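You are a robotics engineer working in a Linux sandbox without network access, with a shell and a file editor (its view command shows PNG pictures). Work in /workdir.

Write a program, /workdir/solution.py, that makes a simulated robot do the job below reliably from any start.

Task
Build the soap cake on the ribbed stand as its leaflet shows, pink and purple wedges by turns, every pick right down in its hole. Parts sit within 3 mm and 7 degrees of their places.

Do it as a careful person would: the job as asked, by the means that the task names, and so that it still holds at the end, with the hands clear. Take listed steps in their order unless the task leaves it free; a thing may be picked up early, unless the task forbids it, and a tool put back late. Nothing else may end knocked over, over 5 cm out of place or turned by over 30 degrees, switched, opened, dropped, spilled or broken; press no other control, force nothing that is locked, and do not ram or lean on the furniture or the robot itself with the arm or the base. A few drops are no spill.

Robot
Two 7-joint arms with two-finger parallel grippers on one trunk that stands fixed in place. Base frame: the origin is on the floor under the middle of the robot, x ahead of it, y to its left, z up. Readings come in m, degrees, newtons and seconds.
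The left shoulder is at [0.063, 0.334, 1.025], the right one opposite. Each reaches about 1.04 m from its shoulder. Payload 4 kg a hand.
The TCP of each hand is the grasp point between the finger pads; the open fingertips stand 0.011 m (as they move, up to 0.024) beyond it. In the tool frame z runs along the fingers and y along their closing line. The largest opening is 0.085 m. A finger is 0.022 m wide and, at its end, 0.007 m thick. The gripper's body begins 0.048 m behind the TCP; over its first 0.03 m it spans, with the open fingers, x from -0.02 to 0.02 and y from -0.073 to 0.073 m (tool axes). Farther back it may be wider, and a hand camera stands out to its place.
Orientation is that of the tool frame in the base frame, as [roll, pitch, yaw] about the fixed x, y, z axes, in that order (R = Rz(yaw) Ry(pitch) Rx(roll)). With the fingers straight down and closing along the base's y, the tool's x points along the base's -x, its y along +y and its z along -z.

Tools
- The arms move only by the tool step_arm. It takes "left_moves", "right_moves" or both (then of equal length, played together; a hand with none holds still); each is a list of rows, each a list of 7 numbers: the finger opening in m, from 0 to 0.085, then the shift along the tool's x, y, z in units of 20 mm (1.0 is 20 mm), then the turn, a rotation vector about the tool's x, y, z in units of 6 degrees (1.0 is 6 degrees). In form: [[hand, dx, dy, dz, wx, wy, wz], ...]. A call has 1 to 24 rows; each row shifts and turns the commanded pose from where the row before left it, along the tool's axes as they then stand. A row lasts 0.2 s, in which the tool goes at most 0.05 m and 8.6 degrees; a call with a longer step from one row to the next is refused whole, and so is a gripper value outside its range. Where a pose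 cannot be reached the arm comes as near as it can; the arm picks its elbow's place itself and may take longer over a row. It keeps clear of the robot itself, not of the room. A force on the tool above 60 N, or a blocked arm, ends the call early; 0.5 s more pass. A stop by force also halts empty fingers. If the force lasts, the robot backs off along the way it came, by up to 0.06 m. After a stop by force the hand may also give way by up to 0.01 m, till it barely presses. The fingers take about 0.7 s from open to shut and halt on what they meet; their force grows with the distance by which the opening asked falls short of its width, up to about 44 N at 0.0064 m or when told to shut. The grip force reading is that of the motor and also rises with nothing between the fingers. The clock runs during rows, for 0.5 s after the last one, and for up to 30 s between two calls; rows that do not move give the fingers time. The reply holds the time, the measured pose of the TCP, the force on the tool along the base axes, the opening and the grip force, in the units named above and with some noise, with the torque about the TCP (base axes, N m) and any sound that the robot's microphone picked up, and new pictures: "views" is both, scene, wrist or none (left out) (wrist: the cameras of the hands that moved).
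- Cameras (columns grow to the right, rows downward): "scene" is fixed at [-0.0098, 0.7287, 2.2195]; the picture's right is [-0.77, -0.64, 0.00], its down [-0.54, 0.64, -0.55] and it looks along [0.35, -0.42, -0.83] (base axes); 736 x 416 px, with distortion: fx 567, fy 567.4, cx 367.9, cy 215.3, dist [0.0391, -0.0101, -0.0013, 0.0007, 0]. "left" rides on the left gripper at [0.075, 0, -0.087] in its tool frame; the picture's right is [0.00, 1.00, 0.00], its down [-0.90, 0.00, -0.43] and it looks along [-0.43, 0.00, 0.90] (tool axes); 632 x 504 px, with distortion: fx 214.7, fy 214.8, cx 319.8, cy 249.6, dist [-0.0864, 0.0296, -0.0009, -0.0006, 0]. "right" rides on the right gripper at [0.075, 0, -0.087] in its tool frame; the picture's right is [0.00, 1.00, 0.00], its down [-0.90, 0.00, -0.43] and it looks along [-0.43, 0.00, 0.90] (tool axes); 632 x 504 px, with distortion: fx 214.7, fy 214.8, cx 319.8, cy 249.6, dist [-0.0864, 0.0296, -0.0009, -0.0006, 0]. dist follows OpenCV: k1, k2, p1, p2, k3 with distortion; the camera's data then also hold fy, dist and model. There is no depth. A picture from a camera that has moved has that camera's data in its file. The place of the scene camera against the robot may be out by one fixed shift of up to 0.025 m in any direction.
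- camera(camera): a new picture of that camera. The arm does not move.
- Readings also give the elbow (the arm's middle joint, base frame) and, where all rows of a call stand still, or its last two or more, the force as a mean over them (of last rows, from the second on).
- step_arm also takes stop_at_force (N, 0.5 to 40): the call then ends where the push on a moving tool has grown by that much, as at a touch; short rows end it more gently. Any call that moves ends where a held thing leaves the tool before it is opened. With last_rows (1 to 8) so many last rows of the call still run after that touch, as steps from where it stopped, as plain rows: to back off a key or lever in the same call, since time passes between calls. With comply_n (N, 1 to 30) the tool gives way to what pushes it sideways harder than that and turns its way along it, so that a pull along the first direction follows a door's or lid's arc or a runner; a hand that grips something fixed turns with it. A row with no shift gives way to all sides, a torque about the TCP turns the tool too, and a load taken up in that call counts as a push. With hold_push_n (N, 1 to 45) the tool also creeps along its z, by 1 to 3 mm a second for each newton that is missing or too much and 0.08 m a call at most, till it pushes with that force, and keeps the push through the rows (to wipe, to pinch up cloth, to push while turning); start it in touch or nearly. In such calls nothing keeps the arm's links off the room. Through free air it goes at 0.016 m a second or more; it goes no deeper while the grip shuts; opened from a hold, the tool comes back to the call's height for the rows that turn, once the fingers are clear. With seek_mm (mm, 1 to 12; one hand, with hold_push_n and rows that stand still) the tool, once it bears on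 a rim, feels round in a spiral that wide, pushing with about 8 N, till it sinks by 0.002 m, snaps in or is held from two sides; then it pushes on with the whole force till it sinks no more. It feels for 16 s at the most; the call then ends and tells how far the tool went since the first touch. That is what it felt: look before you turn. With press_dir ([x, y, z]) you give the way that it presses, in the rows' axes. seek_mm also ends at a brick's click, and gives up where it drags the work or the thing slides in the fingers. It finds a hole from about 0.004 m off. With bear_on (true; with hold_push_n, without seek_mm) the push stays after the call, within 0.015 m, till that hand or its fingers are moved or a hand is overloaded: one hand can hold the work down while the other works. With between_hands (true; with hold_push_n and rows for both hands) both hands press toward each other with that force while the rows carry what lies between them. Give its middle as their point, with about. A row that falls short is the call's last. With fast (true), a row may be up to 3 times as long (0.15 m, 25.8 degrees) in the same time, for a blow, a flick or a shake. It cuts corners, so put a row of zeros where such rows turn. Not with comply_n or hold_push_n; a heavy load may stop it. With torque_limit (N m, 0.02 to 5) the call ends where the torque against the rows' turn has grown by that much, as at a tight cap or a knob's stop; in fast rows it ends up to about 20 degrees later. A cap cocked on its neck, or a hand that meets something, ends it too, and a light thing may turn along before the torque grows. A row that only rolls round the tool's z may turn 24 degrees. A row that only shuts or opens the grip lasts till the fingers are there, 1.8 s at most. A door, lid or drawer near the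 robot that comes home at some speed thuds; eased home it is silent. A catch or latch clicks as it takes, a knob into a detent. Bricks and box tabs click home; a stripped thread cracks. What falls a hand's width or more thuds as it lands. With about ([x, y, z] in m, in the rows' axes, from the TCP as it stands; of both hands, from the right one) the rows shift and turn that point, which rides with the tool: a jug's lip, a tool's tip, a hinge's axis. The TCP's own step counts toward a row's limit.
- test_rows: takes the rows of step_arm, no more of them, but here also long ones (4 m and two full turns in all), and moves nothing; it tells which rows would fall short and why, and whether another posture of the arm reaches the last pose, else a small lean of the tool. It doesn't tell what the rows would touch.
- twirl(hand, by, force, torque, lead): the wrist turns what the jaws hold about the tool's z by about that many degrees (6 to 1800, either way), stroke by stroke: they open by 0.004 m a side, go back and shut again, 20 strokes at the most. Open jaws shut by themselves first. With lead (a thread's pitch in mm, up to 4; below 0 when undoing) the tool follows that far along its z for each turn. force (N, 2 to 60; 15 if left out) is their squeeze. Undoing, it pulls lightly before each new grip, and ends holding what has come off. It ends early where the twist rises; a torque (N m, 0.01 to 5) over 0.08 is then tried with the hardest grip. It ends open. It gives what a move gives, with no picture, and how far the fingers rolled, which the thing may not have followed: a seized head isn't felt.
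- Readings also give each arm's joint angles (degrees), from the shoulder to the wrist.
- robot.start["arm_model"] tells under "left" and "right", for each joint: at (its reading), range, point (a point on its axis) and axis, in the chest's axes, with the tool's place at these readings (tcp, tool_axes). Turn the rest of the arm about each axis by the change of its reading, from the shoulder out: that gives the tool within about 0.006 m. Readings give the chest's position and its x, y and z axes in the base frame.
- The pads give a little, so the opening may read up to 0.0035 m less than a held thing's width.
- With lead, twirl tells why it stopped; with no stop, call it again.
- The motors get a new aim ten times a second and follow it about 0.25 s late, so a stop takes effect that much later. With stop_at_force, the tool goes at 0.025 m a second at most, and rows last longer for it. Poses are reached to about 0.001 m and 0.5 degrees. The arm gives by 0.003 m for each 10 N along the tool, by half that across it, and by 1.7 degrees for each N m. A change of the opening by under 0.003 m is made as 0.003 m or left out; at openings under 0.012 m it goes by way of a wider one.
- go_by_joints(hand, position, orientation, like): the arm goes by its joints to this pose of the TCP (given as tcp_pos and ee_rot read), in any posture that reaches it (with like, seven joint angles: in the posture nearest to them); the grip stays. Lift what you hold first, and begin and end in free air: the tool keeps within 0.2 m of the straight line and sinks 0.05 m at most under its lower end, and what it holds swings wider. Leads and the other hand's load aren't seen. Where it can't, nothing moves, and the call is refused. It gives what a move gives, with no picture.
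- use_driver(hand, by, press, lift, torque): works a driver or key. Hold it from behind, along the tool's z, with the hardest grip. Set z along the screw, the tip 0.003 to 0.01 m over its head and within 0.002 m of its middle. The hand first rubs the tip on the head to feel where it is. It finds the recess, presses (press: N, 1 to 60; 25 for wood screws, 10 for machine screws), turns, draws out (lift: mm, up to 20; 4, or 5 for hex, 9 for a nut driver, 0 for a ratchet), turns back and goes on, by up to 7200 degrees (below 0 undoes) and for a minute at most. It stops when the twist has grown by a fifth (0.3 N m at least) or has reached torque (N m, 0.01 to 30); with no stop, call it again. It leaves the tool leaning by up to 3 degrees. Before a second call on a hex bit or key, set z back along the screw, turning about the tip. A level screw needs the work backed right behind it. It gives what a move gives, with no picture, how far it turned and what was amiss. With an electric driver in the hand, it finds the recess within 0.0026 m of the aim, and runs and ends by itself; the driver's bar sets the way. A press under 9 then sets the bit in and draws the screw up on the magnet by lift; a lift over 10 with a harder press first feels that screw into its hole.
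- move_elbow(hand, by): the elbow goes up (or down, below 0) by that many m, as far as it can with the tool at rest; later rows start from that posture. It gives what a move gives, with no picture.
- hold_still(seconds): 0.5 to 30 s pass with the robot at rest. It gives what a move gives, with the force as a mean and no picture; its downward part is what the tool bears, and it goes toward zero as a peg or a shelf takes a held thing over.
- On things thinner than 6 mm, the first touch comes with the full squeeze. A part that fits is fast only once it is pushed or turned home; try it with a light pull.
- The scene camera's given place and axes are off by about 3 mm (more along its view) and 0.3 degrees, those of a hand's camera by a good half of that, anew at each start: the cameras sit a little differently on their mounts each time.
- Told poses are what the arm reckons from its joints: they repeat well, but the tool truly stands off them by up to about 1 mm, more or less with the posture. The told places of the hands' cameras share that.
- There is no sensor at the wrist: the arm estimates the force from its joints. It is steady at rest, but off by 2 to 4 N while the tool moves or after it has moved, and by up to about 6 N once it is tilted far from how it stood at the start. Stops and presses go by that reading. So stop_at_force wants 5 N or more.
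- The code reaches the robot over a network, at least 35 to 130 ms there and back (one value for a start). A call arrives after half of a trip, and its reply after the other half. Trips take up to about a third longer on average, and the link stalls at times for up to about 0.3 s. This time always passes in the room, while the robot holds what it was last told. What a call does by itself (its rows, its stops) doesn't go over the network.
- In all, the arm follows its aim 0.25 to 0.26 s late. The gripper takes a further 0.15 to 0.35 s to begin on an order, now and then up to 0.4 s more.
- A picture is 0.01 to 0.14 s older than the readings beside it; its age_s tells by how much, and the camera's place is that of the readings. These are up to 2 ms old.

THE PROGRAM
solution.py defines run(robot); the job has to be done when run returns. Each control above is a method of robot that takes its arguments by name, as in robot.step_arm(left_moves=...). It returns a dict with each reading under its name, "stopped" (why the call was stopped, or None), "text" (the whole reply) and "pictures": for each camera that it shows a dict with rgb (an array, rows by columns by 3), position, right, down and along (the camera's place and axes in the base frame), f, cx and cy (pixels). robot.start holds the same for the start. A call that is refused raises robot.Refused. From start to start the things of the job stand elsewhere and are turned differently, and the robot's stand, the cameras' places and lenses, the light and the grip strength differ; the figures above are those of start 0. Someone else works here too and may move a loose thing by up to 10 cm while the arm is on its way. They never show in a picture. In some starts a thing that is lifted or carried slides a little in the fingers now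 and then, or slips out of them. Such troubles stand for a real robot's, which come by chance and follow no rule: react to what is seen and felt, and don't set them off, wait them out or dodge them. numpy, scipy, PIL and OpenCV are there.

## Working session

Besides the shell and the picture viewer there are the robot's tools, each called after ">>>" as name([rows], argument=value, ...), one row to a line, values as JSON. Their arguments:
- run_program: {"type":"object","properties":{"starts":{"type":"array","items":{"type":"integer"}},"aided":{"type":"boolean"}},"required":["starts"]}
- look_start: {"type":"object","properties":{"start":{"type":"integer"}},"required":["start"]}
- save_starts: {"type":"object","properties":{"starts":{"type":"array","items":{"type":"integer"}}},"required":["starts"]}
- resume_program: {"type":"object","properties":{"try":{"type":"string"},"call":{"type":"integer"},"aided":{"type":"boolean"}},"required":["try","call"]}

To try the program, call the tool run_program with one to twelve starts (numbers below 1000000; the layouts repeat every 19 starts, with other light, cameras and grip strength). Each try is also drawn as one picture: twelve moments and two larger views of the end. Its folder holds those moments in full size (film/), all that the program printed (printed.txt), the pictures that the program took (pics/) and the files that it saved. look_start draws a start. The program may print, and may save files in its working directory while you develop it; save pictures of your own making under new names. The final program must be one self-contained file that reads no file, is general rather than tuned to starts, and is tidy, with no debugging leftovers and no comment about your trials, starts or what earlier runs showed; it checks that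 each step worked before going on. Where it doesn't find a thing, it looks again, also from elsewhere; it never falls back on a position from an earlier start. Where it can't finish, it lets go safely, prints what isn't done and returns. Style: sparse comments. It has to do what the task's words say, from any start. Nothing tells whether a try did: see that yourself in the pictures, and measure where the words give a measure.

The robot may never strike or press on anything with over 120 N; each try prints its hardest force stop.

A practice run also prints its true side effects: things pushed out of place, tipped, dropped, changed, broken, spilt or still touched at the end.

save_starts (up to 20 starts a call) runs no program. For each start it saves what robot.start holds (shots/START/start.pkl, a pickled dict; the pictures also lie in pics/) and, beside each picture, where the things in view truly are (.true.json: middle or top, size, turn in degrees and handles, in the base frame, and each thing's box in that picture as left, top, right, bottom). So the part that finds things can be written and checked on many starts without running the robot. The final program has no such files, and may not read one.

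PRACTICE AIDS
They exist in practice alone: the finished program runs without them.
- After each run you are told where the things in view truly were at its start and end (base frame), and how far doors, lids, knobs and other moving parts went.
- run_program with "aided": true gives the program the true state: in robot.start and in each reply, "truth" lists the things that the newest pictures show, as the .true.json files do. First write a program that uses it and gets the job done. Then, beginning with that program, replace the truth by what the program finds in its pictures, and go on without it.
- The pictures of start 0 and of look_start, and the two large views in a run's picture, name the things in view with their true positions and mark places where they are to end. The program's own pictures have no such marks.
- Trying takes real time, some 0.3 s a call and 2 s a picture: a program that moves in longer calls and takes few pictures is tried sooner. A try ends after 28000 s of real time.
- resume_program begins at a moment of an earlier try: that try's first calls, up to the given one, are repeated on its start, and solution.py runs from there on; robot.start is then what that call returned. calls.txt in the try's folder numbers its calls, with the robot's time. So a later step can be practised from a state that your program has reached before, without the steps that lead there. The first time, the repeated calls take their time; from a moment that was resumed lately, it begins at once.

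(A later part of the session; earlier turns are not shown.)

```bash
cd /workdir && ls -la . src && cat src/a_geom.py src/b_shapes.py
```

```text
.:
total 108
drwxr-xr-x  8 agent agent 4096 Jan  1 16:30 .
drwxr-xr-x 22 root  root  4096 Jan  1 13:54 ..
-rw-r--r--  1 agent agent 3741 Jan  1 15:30 base.py
-rw-r--r--  1 agent agent 2888 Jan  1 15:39 c1.py
-rw-r--r--  1 agent agent 1226 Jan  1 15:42 c2.py
-rw-r--r--  1 agent agent  687 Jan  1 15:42 c3.py
-rw-r--r--  1 agent agent  331 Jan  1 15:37 data.py
-rw-r--r--  1 agent agent 1845 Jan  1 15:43 dev.py
-rw-r--r--  1 agent agent  668 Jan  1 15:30 ex1.py
-rw-r--r--  1 agent agent 1248 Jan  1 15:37 ex2.py
-rw-r--r--  1 agent agent  750 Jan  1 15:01 mont.py
drwxr-xr-x  2 agent agent 4096 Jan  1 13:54 pics
drwxr-xr-x 27 agent agent 4096 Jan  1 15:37 runs
drwxr-xr-x 21 agent agent 4096 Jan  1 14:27 shots
-rw-r--r--  1 agent agent 4989 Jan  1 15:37 solution.py
drwxr-xr-x  2 agent agent 4096 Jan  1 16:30 src
drwxr-xr-x  3 agent agent 4096 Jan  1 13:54 start0
-rw-r--r--  1 agent agent 1240 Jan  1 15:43 t1.py
-rw-r--r--  1 agent agent 1853 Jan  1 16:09 t2.py
-rw-r--r--  1 agent agent 1659 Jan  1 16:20 t3.py
-rw-r--r--  1 agent agent 1937 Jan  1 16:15 t4.py
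-rw-r--r--  1 agent agent  556 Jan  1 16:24 t5.py
-rw-r--r--  1 agent agent  893 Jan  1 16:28 t6.py
-rw-r--r--  1 agent agent 1665 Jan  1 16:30 t7.py
drwxr-xr-x  2 agent agent 4096 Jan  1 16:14 v
-rw-r--r--  1 agent agent 2202 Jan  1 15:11 vis.py

src:
total 52
drwxr-xr-x 2 agent agent  4096 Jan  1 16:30 .
drwxr-xr-x 8 agent agent  4096 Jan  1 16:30 ..
-rw-r--r-- 1 agent agent  4058 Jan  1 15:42 a_geom.py
-rw-r--r-- 1 agent agent  4339 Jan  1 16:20 b_shapes.py
-rw-r--r-- 1 agent agent 10674 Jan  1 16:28 c_vision.py
-rw-r--r-- 1 agent agent 10113 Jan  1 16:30 d_find.py
-rw-r--r-- 1 agent agent  6307 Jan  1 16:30 e_plan.py
"""Builds the soap cake: wedges, peonies, core, green soap and big peony, in the leaflet's order."""
import copy
from functools import cached_property, lru_cache

import cv2
import numpy as np
from scipy import ndimage
from scipy.spatial import ConvexHull
from scipy.spatial.transform import Rotation

MM = 0.001
X, Y, Z = np.eye(3)


# ---------------------------------------------------------------- geometry

def unit(v):
    return v / np.maximum(np.linalg.norm(v, axis=-1, keepdims=True), 1e-12)


def wrap(degrees):
    return (degrees + 180) % 360 - 180


def ramp(value, low, high):
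    return np.clip((value - low) / (high - low), 0, 1)


def shift(offset):
    offset = np.asarray(offset, float)
    pose = np.tile(np.eye(4), offset.shape[:-1] + (1, 1))
    pose[..., :3, 3] = offset
    return pose


def turn(axis, degrees=1.0):
    vector = np.radians(np.asarray(degrees, float))[..., None] * axis
    pose = shift(np.zeros(vector.shape))
    matrix = Rotation.from_rotvec(vector.reshape(-1, 3)).as_matrix()
    pose[..., :3, :3] = matrix.reshape(vector.shape + (3,))
    return pose


def turned(pose, rotation, centre):
    return shift(centre) @ rotation @ shift(-centre) @ pose


def inverse(pose):
    return np.linalg.inv(pose)


def apply(pose, points):
    return points @ np.swapaxes(pose[..., :3, :3], -1, -2) + (pose[..., None, :3, 3] if pose.ndim > 2 else pose[:3, 3])


def origin(pose):
    return pose[..., :3, 3]


def rotation_vector(pose):
    return np.degrees(Rotation.from_matrix(pose[..., :3, :3]).as_rotvec())


def bearing(v):
    return np.degrees(np.arctan2(v[..., 1], v[..., 0]))


def angle(u, v):
    return np.degrees(np.arccos(np.clip(np.sum(unit(u) * unit(v), -1), -1, 1)))


def swing(u, v):
    """The shortest turn that takes direction u to direction v."""
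    return turn(unit(np.cross(u, v)), angle(u, v))


def lattice(*axes):
    return np.stack(np.meshgrid(*axes, indexing='ij'), -1).astype(float)


class Solid:
    """A convex body."""

    def __init__(self, points):
        points = np.asarray(points, float).reshape(-1, 3)
        hull = ConvexHull(points)
        self.points = points[hull.vertices]
        self.planes = np.unique(hull.equations.round(6), axis=0)
        self.centre = (points.min(0) + points.max(0)) / 2
        self.radius = np.linalg.norm(points - self.centre, axis=1).max()

    def distance(self, points, limit):
        """Signed distance of points from the body, up to the limit."""
        result = np.full(points.shape[:-1], limit)
        near = np.sum((points - self.centre) ** 2, -1) < (self.radius + limit) ** 2
        result[near] = np.minimum((points[near] @ self.planes[:, :3].T + self.planes[:, 3]).max(-1), limit)
        return result

    def hides(self, eye, points, margin):
        """Which of the points lie behind or inside the body, seen from the eye."""
        rays = points - eye
        share = np.clip(rays @ (self.centre - eye) / np.sum(rays ** 2, -1), 0, 1)
        near = np.linalg.norm(eye + rays * share[:, None] - self.centre, axis=1) < self.radius + margin
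        if near.any():
            start = self.planes[:, :3] @ eye + self.planes[:, 3] - margin
            rate = rays[near] @ self.planes[:, :3].T
            cross = -start / np.where(abs(rate) < 1e-12, 1e-12, rate)
            enter = np.where(rate < 0, cross, 0).max(-1)
            leave = np.where(rate >= 0, cross, 1).min(-1)
            near[near] = np.maximum(enter, 0) < np.minimum(leave, 1)
        return near


def box(x, y, z):
    return Solid(lattice(x, y, z) * MM)


def lathe(profile, sides=24):
    around = np.radians(np.arange(sides) * 360 / sides)
    grow = 1 + (np.pi / sides) ** 2 / 3
    return Solid([np.c_[grow * r * np.cos(around), grow * r * np.sin(around), np.full(sides, z)] * MM for r, z in profile])


def hidden(eye, points, bodies, margin=1.5 * MM):
    result = np.zeros(len(points), bool)
    for solid, pose in bodies:
        back = inverse(pose)
        result |= solid.hides(apply(back, eye), apply(back, points), margin)
    return result


# ---------------------------------------------------------------- the things of the job and the hand

BENCH = 0.74
STAND_HEIGHT = 30 * MM
CELL_RADIUS = 57 * MM
STEM_LENGTH = 12 * MM
STEM = lathe([(1.25, -12), (2.75, -8), (2.75, 0)], 10)


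class Kind:
    """A sort of thing. Its frame lies in the middle of its underside, with z up."""

    def __init__(self, name, colour, body, width=0.0, stem=False, hole=False, spins=True):
        self.name, self.colour, self.body, self.width = name, colour, body, width * MM
        self.stem, self.hole, self.spins = stem, hole, spins
        self.height = body.points[:, 2].max()
        self.solids = [body] + [STEM] * stem
        self.marks = [(body, colour)]
        if stem:
            self.marks.append((STEM, 'tan'))
        if hole:
            self.marks.append((lathe([(3.2, self.height / MM), (3.2, self.height / MM + 0.05)], 12), 'dark'))


class Thing:
    def __init__(self, kind, pose, score=1.0):
        self.kind, self.pose, self.score = kind, pose, score

    @property
    def bodies(self):
        return [(solid, self.pose) for solid in self.kind.solids]

    @property
    def middle(self):
        return apply(self.pose, self.kind.body.centre)


def bodies_of(things):
    return [body for thing in things for body in thing.bodies]


def wedge_body():
    arc = np.radians(np.linspace(-21, 21, 7))
    corners = np.r_[np.c_[80 * np.cos(arc) - 57, 80 * np.sin(arc)], [[-27, 10.5], [-27, -10.5]]]
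    return Solid([np.c_[corners, np.full(len(corners), z)] * MM for z in (0, 45)])


def stand_kind():
    kind = Kind('stand', 'blue', lathe([(88, -30), (88, 4)], 32))
    rib = box((28.5, 81.5), (-1, 1), (0, 4))
    kind.marks = [(lathe([(88, 0), (88, 4)], 64), 'blue'), (lathe([(28.5, 0), (28.5, 4)]), 'blue')]
    kind.marks += [(Solid(apply(turn(Z, 22.5 + 45 * cell), rib.points)), 'blue') for cell in range(8)]
    return kind


PEONY = [(15.3, 0), (15.7, 4), (15.5, 9), (14, 13), (11.5, 16), (7, 18)]
PINK = Kind('pink wedge', 'pink', wedge_body(), 50, hole=True, spins=False)
PURPLE = Kind('purple wedge', 'purple', wedge_body(), 50, hole=True, spins=False)
CREAM = Kind('cream peony', 'cream', lathe(PEONY, 16), 32.4, stem=True)
RED = Kind('red peony', 'red', lathe(PEONY, 16), 32.4, stem=True)
CORE = Kind('tall round soap', 'ivory', lathe([(25, 0), (25, 75)]), 50, hole=True)
GREEN = Kind('fluted green soap', 'green', lathe([(21.1, 0), (21.1, 18)]), 44, stem=True, hole=True)
YELLOW = Kind('big yellow peony', 'yellow', lathe([(21.3, 0), (21.5, 6), (19.5, 13.5), (15.5, 19.5), (9, 22)], 16), 44, stem=True)
BOARD = Kind('board', 'wood', box((-60, 60), (-95, 95), (0, 18)))
STAND = stand_kind()
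COUNTS = {CORE: 1, PINK: 4, PURPLE: 4, GREEN: 1, YELLOW: 1, RED: 4, CREAM: 4}

OPEN = 85 * MM
MOUNT = shift([75 * MM, 0, -87 * MM]) @ turn(Y, -25.6) @ turn(Z, 90)


def tip_reach(opening):
    """How far the fingertips stand beyond the TCP."""
    return np.sqrt(0.0571 ** 2 - (opening / 2 - 0.0049) ** 2) - 0.032


@lru_cache(maxsize=None)
def hand_boxes(opening):
    """The two pads, then the rest of the fingers, then the hand's body, in the tool frame."""
    gap, tip = opening / MM / 2, tip_reach(opening) / MM
    finger = [((-11, 11), (gap, gap + 7.5), (tip - 37.5, tip)),
              ((-11, 11), (gap, gap + 13.5), (tip - 37.5, tip - 7)),
              ((-15, 15), (gap + 2, gap + 26), (tip - 48, tip - 33)),
              ((-20, 20), (gap - 4, gap + 38), (tip - 64, tip - 44)),
              ((-20, 20), (0, 73), (-100, tip - 64))]
    boxes = [(x, (side * y[0], side * y[1]), z) for x, y, z in finger for side in (-1, 1)]
    return boxes + [((-38, 38), (-40, 40), (-150, -90)), ((-58, -33), (-20, 20), (-122, -85)),
                    ((58, 100), (-22, 22), (-118, -84)), ((-45, 75), (-45, 45), (-200, -150))]


@lru_cache(maxsize=None)
def finger_solids(opening):
    return [box(*limits) for limits in hand_boxes(opening)[:10]]


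@lru_cache(maxsize=None)
def hand_points(opening):
    points = []
    for index, limits in enumerate(hand_boxes(opening)):
        spacing = 5 if index < 4 else 14
        grid = lattice(*[np.linspace(a, b, int(abs(b - a) / spacing) + 2) for a, b in limits])
        shell = np.ones(grid.shape[:3], bool)
        shell[1:-1, 1:-1, :-1] = False
        points.append(grid[shell] * MM)
    return np.concatenate(points)
```

```bash
cd /workdir && cat src/c_vision.py src/d_find.py
```

```text
# ---------------------------------------------------------------- pictures

# Against the bench's tint: hue and its leeway (degrees), least and most saturation, how far glare counts.
COLOURS = {'pink': (17, 10, 0.12, 0.65, 0.7), 'purple': (-42, 22, 0.10, 0.6, 0.4), 'cream': (62, 12, 0.09, 0.34, 0.8),
           'red': (28, 8, 0.42, 3.0, 0.0), 'ivory': (52, 12, 0.09, 0.36, 0.8), 'green': (133, 25, 0.09, 0.5, 0.6),
           'yellow': (78, 7, 0.42, 4.0, 0.0), 'blue': (237, 20, 0.10, 0.6, 0.0), 'wood': (66, 11, 0.36, 0.8, 0.0),
           'tan': (60, 14, 0.33, 1.0, 0.0), 'card': (66, 12, 0.2, 0.8, 0.0)}


class View:
    """A picture with the place of its camera and of the fingers that stand in it."""

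    def __init__(self, picture, tool, mount, opening, tint=None):
        self.tool, self.pose, self.opening = tool, tool @ mount, round(opening, 3)
        self.focus = np.array([picture['f'], picture.get('fy', picture['f'])])
        self.centre = np.array([picture['cx'], picture['cy']])
        self.dist = np.asarray(picture.get('dist', np.zeros(5)), float)
        self.rgb = cv2.GaussianBlur(np.asarray(picture['rgb'], np.float32), (0, 0), 0.6) + 4
        self.tint, self.level = self.bench_colour(tint)
        self.shares = {}

    @property
    def eye(self):
        return origin(self.pose)

    def moved(self, motion):
        other = copy.copy(self)
        other.tool, other.pose = motion @ self.tool, motion @ self.pose
        return other

    def project(self, points):
        local = (points - self.eye) @ self.pose[:3, :3]
        flat = local[..., :2] / np.maximum(local[..., 2:], 1e-4)
        x, y = np.clip(flat[..., 0], -3, 3), np.clip(flat[..., 1], -3, 3)
        k1, k2, p1, p2, k3 = self.dist
        r2 = x * x + y * y
        gain = np.maximum(1 + r2 * (k1 + r2 * (k2 + r2 * k3)), 0.6)
        bent = [x * gain + 2 * p1 * x * y + p2 * (r2 + 2 * x * x), y * gain + p1 * (r2 + 2 * y * y) + 2 * p2 * x * y]
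        return np.stack(bent, -1) * self.focus + self.centre

    @cached_property
    def free(self):
        """The pixels that the camera's own fingers leave clear."""
        mask = np.ones(self.rgb.shape[:2], np.float32)
        for solid in finger_solids(self.opening):
            ends = solid.points[:, None] + np.linspace(0, 1, 4)[:, None, None, None] * (solid.points - solid.points[:, None])
            pixels = self.project(apply(self.tool, ends.reshape(-1, 3)))
            cv2.fillConvexPoly(mask, cv2.convexHull(pixels.round().astype(np.int32)), 0)
        mask[:3] = mask[-3:] = mask[:, :3] = mask[:, -3:] = 0
        return cv2.erode(mask, np.ones((5, 5)))

    def sample(self, image, pixels):
        grid = np.atleast_3d(pixels.reshape(len(pixels), -1, 2)).astype(np.float32)
        return cv2.remap(image, grid, None, cv2.INTER_LINEAR).reshape(pixels.shape[:-1] + image.shape[2:])

    def shows(self, points):
        return self.sample(self.free, self.project(points)) > 0.99

    def bench_colour(self, tint):
        points = lattice(np.arange(0.53, 0.9, 0.01), np.arange(-0.5, 0.5, 0.01), [BENCH]).reshape(-1, 3)
        colour = np.log(self.sample(self.rgb, self.project(points))[self.shows(points)].reshape(-1, 3))
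        level = colour.mean(1)
        chroma = colour - level[:, None]
        guess = np.zeros(3) if tint is None else tint
        for leeway in (0.15, 0.08, 0.05, 0.04):
            alike = np.linalg.norm(chroma - guess, axis=1) < leeway
            if alike.sum() < 30:
                return guess, np.log(np.median(self.rgb))
            if tint is None:
                guess = np.median(chroma[alike], 0)
        return guess, np.median(level[alike])

    def tones(self, rgb):
        """Redness, yellowness and brightness, each against the bench."""
        r, g, b = np.moveaxis(np.log(np.maximum(rgb, 1)) - (self.tint + self.level).astype(np.float32), -1, 0)
        return r - g, (r + g) / 2 - b, (r + g + b) / 3

    def likeness(self, rgb, colour):
        red, yellow, light = self.tones(rgb)
        saturation = np.hypot(red, yellow)
        glare = np.maximum(ramp(light, 0.15, 0.28), ramp(rgb.min(-1), 239, 252))
        if colour == 'bench':
            return ramp(saturation / (1 + 2 * ramp(light, -0.2, -1.0)), 0.06, 0.04) * (1 - glare)
        hue, leeway, low, high, glare_share = COLOURS[colour]
        if colour == 'yellow':  # overexposed wood turns pale yellow
            low = low + 0.35 * ramp(rgb[..., 0], 235, 254)
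        cos, sin = np.cos(np.radians(hue)), np.sin(np.radians(hue))
        along, across = red * cos + yellow * sin, yellow * cos - red * sin
        match = ramp(abs(across) / (0.02 + np.radians(leeway) * abs(along)), 1.5, 0.8)
        match = match * ramp(along, 0.6 * low, low) * ramp(along, 1.25 * high, high) * ramp(light, -1.5, -1.1)
        return np.maximum(match, glare_share * glare * ramp(saturation, 0.2, 0.14))

    def share(self, colour):
        if colour not in self.shares:
            self.shares[colour] = self.likeness(self.rgb, colour).astype(np.float32)
        return self.shares[colour]

    def outline(self, solid, pose, spacing=3.0):
        """Points on the body's outline, with their pixels and outward normals."""
        corners = apply(pose, solid.points)
        local = (corners - self.eye) @ self.pose[:3, :3]
        if local[:, 2].min() < 0.015:
            return np.zeros((0, 3)), np.zeros((0, 2)), np.zeros((0, 2))
        flat = (local[:, :2] / local[:, 2:] * self.focus).astype(np.float32)
        order = cv2.convexHull(flat, returnPoints=False).ravel()
        order = np.append(order, order[0])
        length = np.r_[0, np.cumsum(np.linalg.norm(np.diff(flat[order], axis=0), axis=1))]
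        count = int(np.clip(length[-1] / spacing, 16, 120))
        place = np.interp((np.arange(count) + 0.5) / count * length[-1], length, np.arange(len(order)))
        side = np.diff(corners[order], axis=0)[place.astype(int)]
        points = corners[order][place.astype(int)] + side * (place % 1)[:, None]
        pixels, ahead = self.project(np.stack([points, points + 0.01 * side]))
        return points, pixels, unit(ahead - pixels)[:, ::-1] * (1, -1)

    def edges(self, pixels, normals, colour, reach):
        """Along each normal: the offset of the likeliest edge of that colour, and its quality."""
        steps = np.arange(-reach - 3, reach + 3.1, 0.5)
        line = pixels[:, None] + steps[:, None] * normals[:, None]
        rgb = self.sample(self.rgb, line)
        change = (rgb[:, 8:-4] - rgb[:, 4:-8]) / ((rgb[:, 8:-4] + rgb[:, 4:-8]).mean(-1, keepdims=True) / 2 + 8)
        if colour == 'dark':
            slope = (rgb[:, 8:-4] - rgb[:, 4:-8]).mean(-1)
            quality = ramp(change.mean(-1), 0.05, 0.3)
        else:
            step = (rgb[:, 8:-4] - rgb[:, 4:-8]) / np.exp(self.tint + self.level)
            grey = step.mean(-1)
            slope = np.sqrt(np.sum((step - grey[..., None]) ** 2, -1) + (0.3 * grey) ** 2)
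            share = self.sample(self.share(colour), line)
            inner = np.maximum(share[:, :-12], share[:, 3:-9])
            outer = np.minimum(share[:, 12:], share[:, 9:-3])
            quality = ramp(inner - outer, 0.05, 0.6) * ramp(slope, 0.005, 0.04)
        before, here, after = slope[:, :-2], slope[:, 1:-1], slope[:, 2:]
        quality = quality[:, 1:-1] * ((here >= before) & (here > after))
        offsets = steps[7:-7] + 0.25 * np.clip((after - before) / np.maximum(2 * here - before - after, 1e-6), -1, 1)
        merit = quality * np.sqrt(np.maximum(here, 0)) * np.exp(-0.5 * (offsets / reach) ** 2)
        best = np.arange(len(pixels)), merit.argmax(1)
        return offsets[best], quality[best]


def fit(views, marks, pose, leeway, blockers=(), reaches=(6, 4, 3, 2, 2), axes=np.eye(3)):
    """Lays the marks' outlines on the pictures. Leeway: three shifts (mm) and three turns (degrees) along the axes.

    Returns the pose and, for each mark, the share of its visible outline that was found."""
    start, hub = pose, marks[0][0].centre
    scale = np.r_[np.full(3, MM), np.full(3, np.radians(1))] * leeway
    for reach in reaches:
        centre = apply(pose, hub)
        away = np.r_[(centre - apply(start, hub)) @ axes, np.radians(rotation_vector(pose @ inverse(start))) @ axes]
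        matrix, vector = np.eye(6), -away / scale
        found, seen = np.zeros(len(marks)), np.zeros(len(marks))
        for view in views:
            for index, (solid, colour) in enumerate(marks):
                points, pixels, normals = view.outline(solid, pose)
                if not len(points):
                    continue
                clear = (view.sample(view.free, pixels) > 0.99) & ~hidden(view.eye, points, blockers)
                if colour != marks[0][1]:
                    clear &= ~hidden(view.eye, points, [(marks[0][0], pose)], -0.3 * MM)
                if not clear.any():
                    continue
                points, pixels, normals = points[clear], pixels[clear], normals[clear]
                offset, quality = view.edges(pixels, normals, colour, reach)
                slope = np.sum((view.project(points + 1e-4 * np.eye(3)[:, None]) - pixels) * normals, -1).T / 1e-4
                rows = np.c_[slope @ axes, np.cross(points - centre, slope) @ axes] * scale
                weight = 0.3 * quality / (1 + (offset / (0.4 * reach)) ** 2)
                matrix += rows.T @ (rows * weight[:, None])
                vector += rows.T @ (offset * weight)
                found[index] += np.sum(quality * np.exp(-0.5 * offset ** 2))
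                seen[index] += len(points)
        step = np.linalg.solve(matrix, vector) * scale
        pose = shift(axes @ step[:3]) @ turned(pose, turn(axes @ np.degrees(step[3:])), centre)
    return pose, found / np.maximum(seen, 8)


def find_mount(views):
    """Where the camera truly sits, from the outline of the open fingers."""
    views = [view.moved(inverse(view.tool)) for view in views]
    for view in views:
        view.free = np.ones(view.rgb.shape[:2], np.float32)
    corner = [(7.5 + 3 * np.cos(a), 8 + 3 * np.sin(a)) for a in np.linspace(0, np.pi / 2, 5)] + [(10.5, -26.5)]
    pads = [(Solid([np.array([front * x, side * y, z]) * MM for x, z in corner for front in (-1, 1) for y in (42.5, 50)]), 'dark')
            for side in (-1, 1)]
    backs = [box((-20, 20), (48, 80), (-60, 2)), box((-20, 20), (-80, -48), (-60, 2)), box((-20, 15), (-80, 80), (-30, -24))]
    mount = views[0].pose
    pose, found = fit(views, pads, np.eye(4), (3, 3, 3, 0.2, 0.2, 0.5), [(back, np.eye(4)) for back in backs],
                      (10, 8, 6, 4, 3, 2, 2), mount[:3, :3])
    return inverse(pose) @ mount if found.min() > 0.25 else mount


# ---------------------------------------------------------------- finding things

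def steepest(views, point, count):
    views = [view for view in views if view.shows(point[None])[0] and angle(view.eye - point, Z) < 58]
    return sorted(views, key=lambda view: angle(view.eye - point, Z))[:count]


def around(things, point, reach=0.09):
    return bodies_of([thing for thing in things if np.linalg.norm(thing.middle - point) < reach + thing.kind.body.radius])


def lowest(kind, pose):
    return min(apply(pose, solid.points)[:, 2].min() for solid in kind.solids)


def filling(views, kind, pose, blockers):
    """How much of the body shows its own colour."""
    corners = kind.body.points[::max(1, len(kind.body.points) // 20)] - kind.body.centre
    points = apply(pose, kind.body.centre + np.r_[0.8 * corners, 0.45 * corners])
    shares = [view.sample(view.share(kind.colour), view.project(points))[view.shows(points) & ~hidden(view.eye, points, blockers)]
              for view in views]
    shares = np.concatenate(shares)
    return shares.sum() / max(len(shares), 10)


def match(views, kind, pose, leeway, blockers, **options):
    """Fits the kind to the pictures. The score asks for a hole or a stem where one must show."""
    pose, found = fit(views, kind.marks, pose, leeway, blockers, **options)
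    score = found[0] * ramp(filling(views, kind, pose, blockers), 0.15, 0.55)
    if kind.hole:
        score *= 0.7 + 0.4 * found[-1] if pose[2, 2] > 0.5 else 0.8
    if kind.stem and pose[2, 2] < 0.5:
        score *= 0.75 + 0.5 * min(found[1], 0.5)
    return Thing(kind, pose, score)


def resting_turns(kind):
    """The ways a loose thing can lie, each with the number of headings worth trying."""
    if not kind.spins:
        return [(turn(axis, tilt), 16) for axis, tilt in ((X, 0), (X, 180), (X, 112.5), (X, -112.5), (Y, 90), (Y, -90))]
    tilts = [(0, 1), (180, 1), (90, 8)]
    if kind.stem:
        tilts.insert(1, (np.degrees(np.arctan2(STEM_LENGTH, kind.width / 2 - 2.3 * MM)), 8))
    if kind.stem and not kind.hole:
        tilts += [(160, 4), (125, 6)]
    return [(turn(Y, tilt), count) for tilt, count in tilts]


def grounds(centre, things):
    """The heights of what could bear a thing at this place."""
    tops, by_bench = [], True
    for thing in things:
        corners = apply(thing.pose, thing.kind.body.points).astype(np.float32)
        inside = cv2.pointPolygonTest(cv2.convexHull(corners[:, :2].copy()), (float(centre[0]), float(centre[1])), True)
        by_bench &= inside < 8 * MM
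        if inside > 0:
            tops.append(corners[:, 2].max() - 4 * MM * (thing.kind is STAND))
    return sorted(tops)[-1:] + [BENCH] * by_bench


def identify(views, kind, centre, things):
    """The best way to explain a patch of colour as a thing of this kind at rest."""
    views, blockers = steepest(views, centre * (1, 1, 0) + (BENCH + 0.03) * Z, 5), around(things, centre)
    best, turns = None, resting_turns(kind)
    for rest, count in turns + turns[:2] if len(views) > 1 else ():
        upright = rest[2, 2] > 0.999
        heights = [ground - lowest(kind, rest) for ground in grounds(centre, things)]
        if upright and kind.stem:
            heights += [ground for ground in grounds(centre, things) if ground > BENCH]
        tries = []
        for height in heights:
            for heading in np.arange(count) * 360 / count:
                pose = shift(height * Z) @ turn(Z, heading) @ rest
                pose = shift((centre - apply(pose, kind.body.centre)) * (1, 1, 0)) @ pose
                tries.append(match(views, kind, pose, (8, 8, 0.1, 0.1, 0.1, 12), blockers, reaches=(10, 7, 4, 3)))
        sway = 0.1 if upright else 0.5
        tries = [match(views, kind, each.pose, (5, 5, 0.25, sway, sway, 10), blockers, reaches=(6, 4, 3, 2, 2))
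                 for each in sorted(tries, key=lambda each: -each.score)[:2]]
        thing = max(tries, key=lambda each: each.score)
        if best is None or thing.score > best.score:
            best = thing
            centre = best.middle if best.score > 0.3 else centre
        if best.score < 0.04 or (upright and thing is best and best.score > (0.85 if kind.stem else 0.6)):
            break
    return best


class Survey:
    """Pictures of the bench from above, which vote on the colour of each place."""

    STEP = 3 * MM
    GRID = lattice(np.arange(0.40, 1.02, STEP), np.arange(-0.68, 0.68, STEP), [0])[:, :, 0]

    def __init__(self, views):
        self.views = views

    def vote(self, colour, height):
        points, total, weights = self.GRID + height * Z, 0, 0
        for view in self.views:
            pixels = view.project(points)
            weight = view.sample(view.free, pixels) * ramp(unit(view.eye - points)[..., 2], 0.5, 1) ** 3
            total = total + weight * np.sqrt(view.sample(cv2.blur(view.share(colour), (3, 3)), pixels))
            weights = weights + weight
        return (total / np.maximum(weights, 0.3)) ** 2

    def spots(self, kind):
        """Places where a patch of the kind's colour and size stands out: on the bench first, then higher up."""
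        size = kind.width / self.STEP
        for height in BENCH + max(kind.height - 8 * MM, 0.02) + np.array([0, 0.035, 0.07]):
            vote = self.vote(kind.colour, height) ** 1.5
            vote -= ndimage.grey_opening(ndimage.grey_closing(vote, 3), int(1.4 * size))
            merit = ndimage.gaussian_filter(vote, size / 4) - 0.8 * ndimage.gaussian_filter(vote, size * 0.6)
            peaks = (merit == ndimage.maximum_filter(merit, int(size * 0.8))) & (merit > 0.03)
            yield from (self.GRID[peaks] + height * Z)[np.argsort(-merit[peaks])][:COUNTS[kind] + 7]

    def find(self, kind, count, known):
        found = []
        for centre in self.spots(kind):
            others = known + [thing for thing in found if thing.score > 0.5]
            parts = [thing for thing in others if thing.kind is not BOARD]
            if any(solid.distance(apply(inverse(pose), centre[None]), 1.0)[0] < 4 * MM for solid, pose in around(parts, centre)):
                continue
            thing = identify(self.views, kind, centre, others)
            if thing and thing.score > 0.3 and all(np.linalg.norm(thing.middle - other.middle) > 0.02 for other in parts):
                found.append(thing)
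                found.sort(key=lambda each: -each.score)
                found = [each for index, each in enumerate(found)
                         if all(np.linalg.norm(each.middle - other.middle) > 0.02 for other in found[:index])]
            if sum(thing.score > 0.5 for thing in found) >= count:
                break
        return found[:count]

    def stand(self, blockers=()):
        height = BENCH + STAND_HEIGHT
        cells = np.arange(-32, 33) * self.STEP
        ring = (abs(np.linalg.norm(lattice(cells, cells), axis=-1) - 85 * MM) < 4 * MM) * 1.0
        merit = cv2.filter2D(self.vote('blue', height), -1, ring, borderType=cv2.BORDER_CONSTANT)
        centre = self.GRID.reshape(-1, 3)[merit.argmax()] + height * Z
        views = steepest(self.views, centre, 4)
        pose, _ = fit(views, STAND.marks[:2], shift(centre), (8, 8, 5, 0.01, 0.01, 0.01), blockers, (8, 6, 4, 3))
        tries = [fit(views, STAND.marks, pose @ turn(Z, heading), (2, 2, 2, 0.01, 0.01, 5), blockers, (5, 3, 2, 2))
                 for heading in np.arange(-18, 19, 9)]
        pose, found = max(tries, key=lambda each: each[1].mean())
        return Thing(STAND, pose, found.mean())

    def boards(self):
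        patches, count = ndimage.label(ndimage.binary_opening(self.vote('wood', BENCH + BOARD.height) > 0.35, iterations=2))
        found = []
        for label in range(1, count + 1):
            (x, y), sides, heading = cv2.minAreaRect(self.GRID[patches == label][:, :2].astype(np.float32))
            if 0.09 < min(sides) < 0.18 and 0.16 < max(sides) < 0.26:
                tries = [match(steepest(self.views, np.array([x, y, BENCH]), 4), BOARD, shift([x, y, BENCH]) @ turn(Z, guess),
                               (10, 10, 0.1, 0.01, 0.01, 5), [], reaches=(20, 14, 10, 6, 4, 3, 2))
                         for guess in heading + 90 * (sides[0] > sides[1]) + np.array([0, -8, 8])]
                found.append(max(tries, key=lambda board: board.score))
        return [board for board in found if board.score > 0.3]

    def clutter(self, known):
        """Whatever else stands on the bench, as rough blocks; a wide patch at the back is a leaning card."""
        points = self.GRID + BENCH * Z
        bare, looks = np.zeros((2,) + points.shape[:2])
        for view in self.views:
            clear = view.free.copy()
            for solid, pose in bodies_of(known):
                corners = apply(pose, solid.points)
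                if (corners - view.eye).dot(view.pose[:3, 2]).min() > 0.02:
                    cv2.fillConvexPoly(clear, cv2.convexHull(view.project(corners).round().astype(np.int32)), 0)
            pixels = view.project(points)
            weight = view.sample(cv2.erode(clear, np.ones((7, 7))), pixels) * (unit(view.eye - points)[..., 2] > 0.6)
            bare += weight * view.sample(cv2.blur(view.share('bench'), (3, 3)), pixels)
            looks += weight
        flat = ndimage.binary_dilation(ndimage.binary_opening(self.vote('card', BENCH) > 0.5, iterations=7), iterations=12)
        taken = ndimage.binary_opening((looks > 0.5) & (bare < 0.3 * looks) & ~flat, iterations=2)
        patches, count = ndimage.label(taken)
        blocks = []
        for label in range(1, count + 1):
            foot = cv2.convexHull(points[patches == label][:, :2].astype(np.float32))
            foot = cv2.approxPolyDP(foot, 2 * MM, True)[:, 0].astype(float)
            if len(foot) < 3:
                continue
            card = foot[:, 0].max() > 1.0 and np.ptp(foot[:, 1]) > 0.08
            top = np.c_[foot + (0.11 * card, 0), np.full(len(foot), 0.2 if card else 0.03)]
            blocks.append(Thing(Kind('card' if card else 'clutter', None, Solid(np.r_[np.c_[foot, np.zeros(len(foot))], top])), shift(BENCH * Z)))
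        return blocks
```

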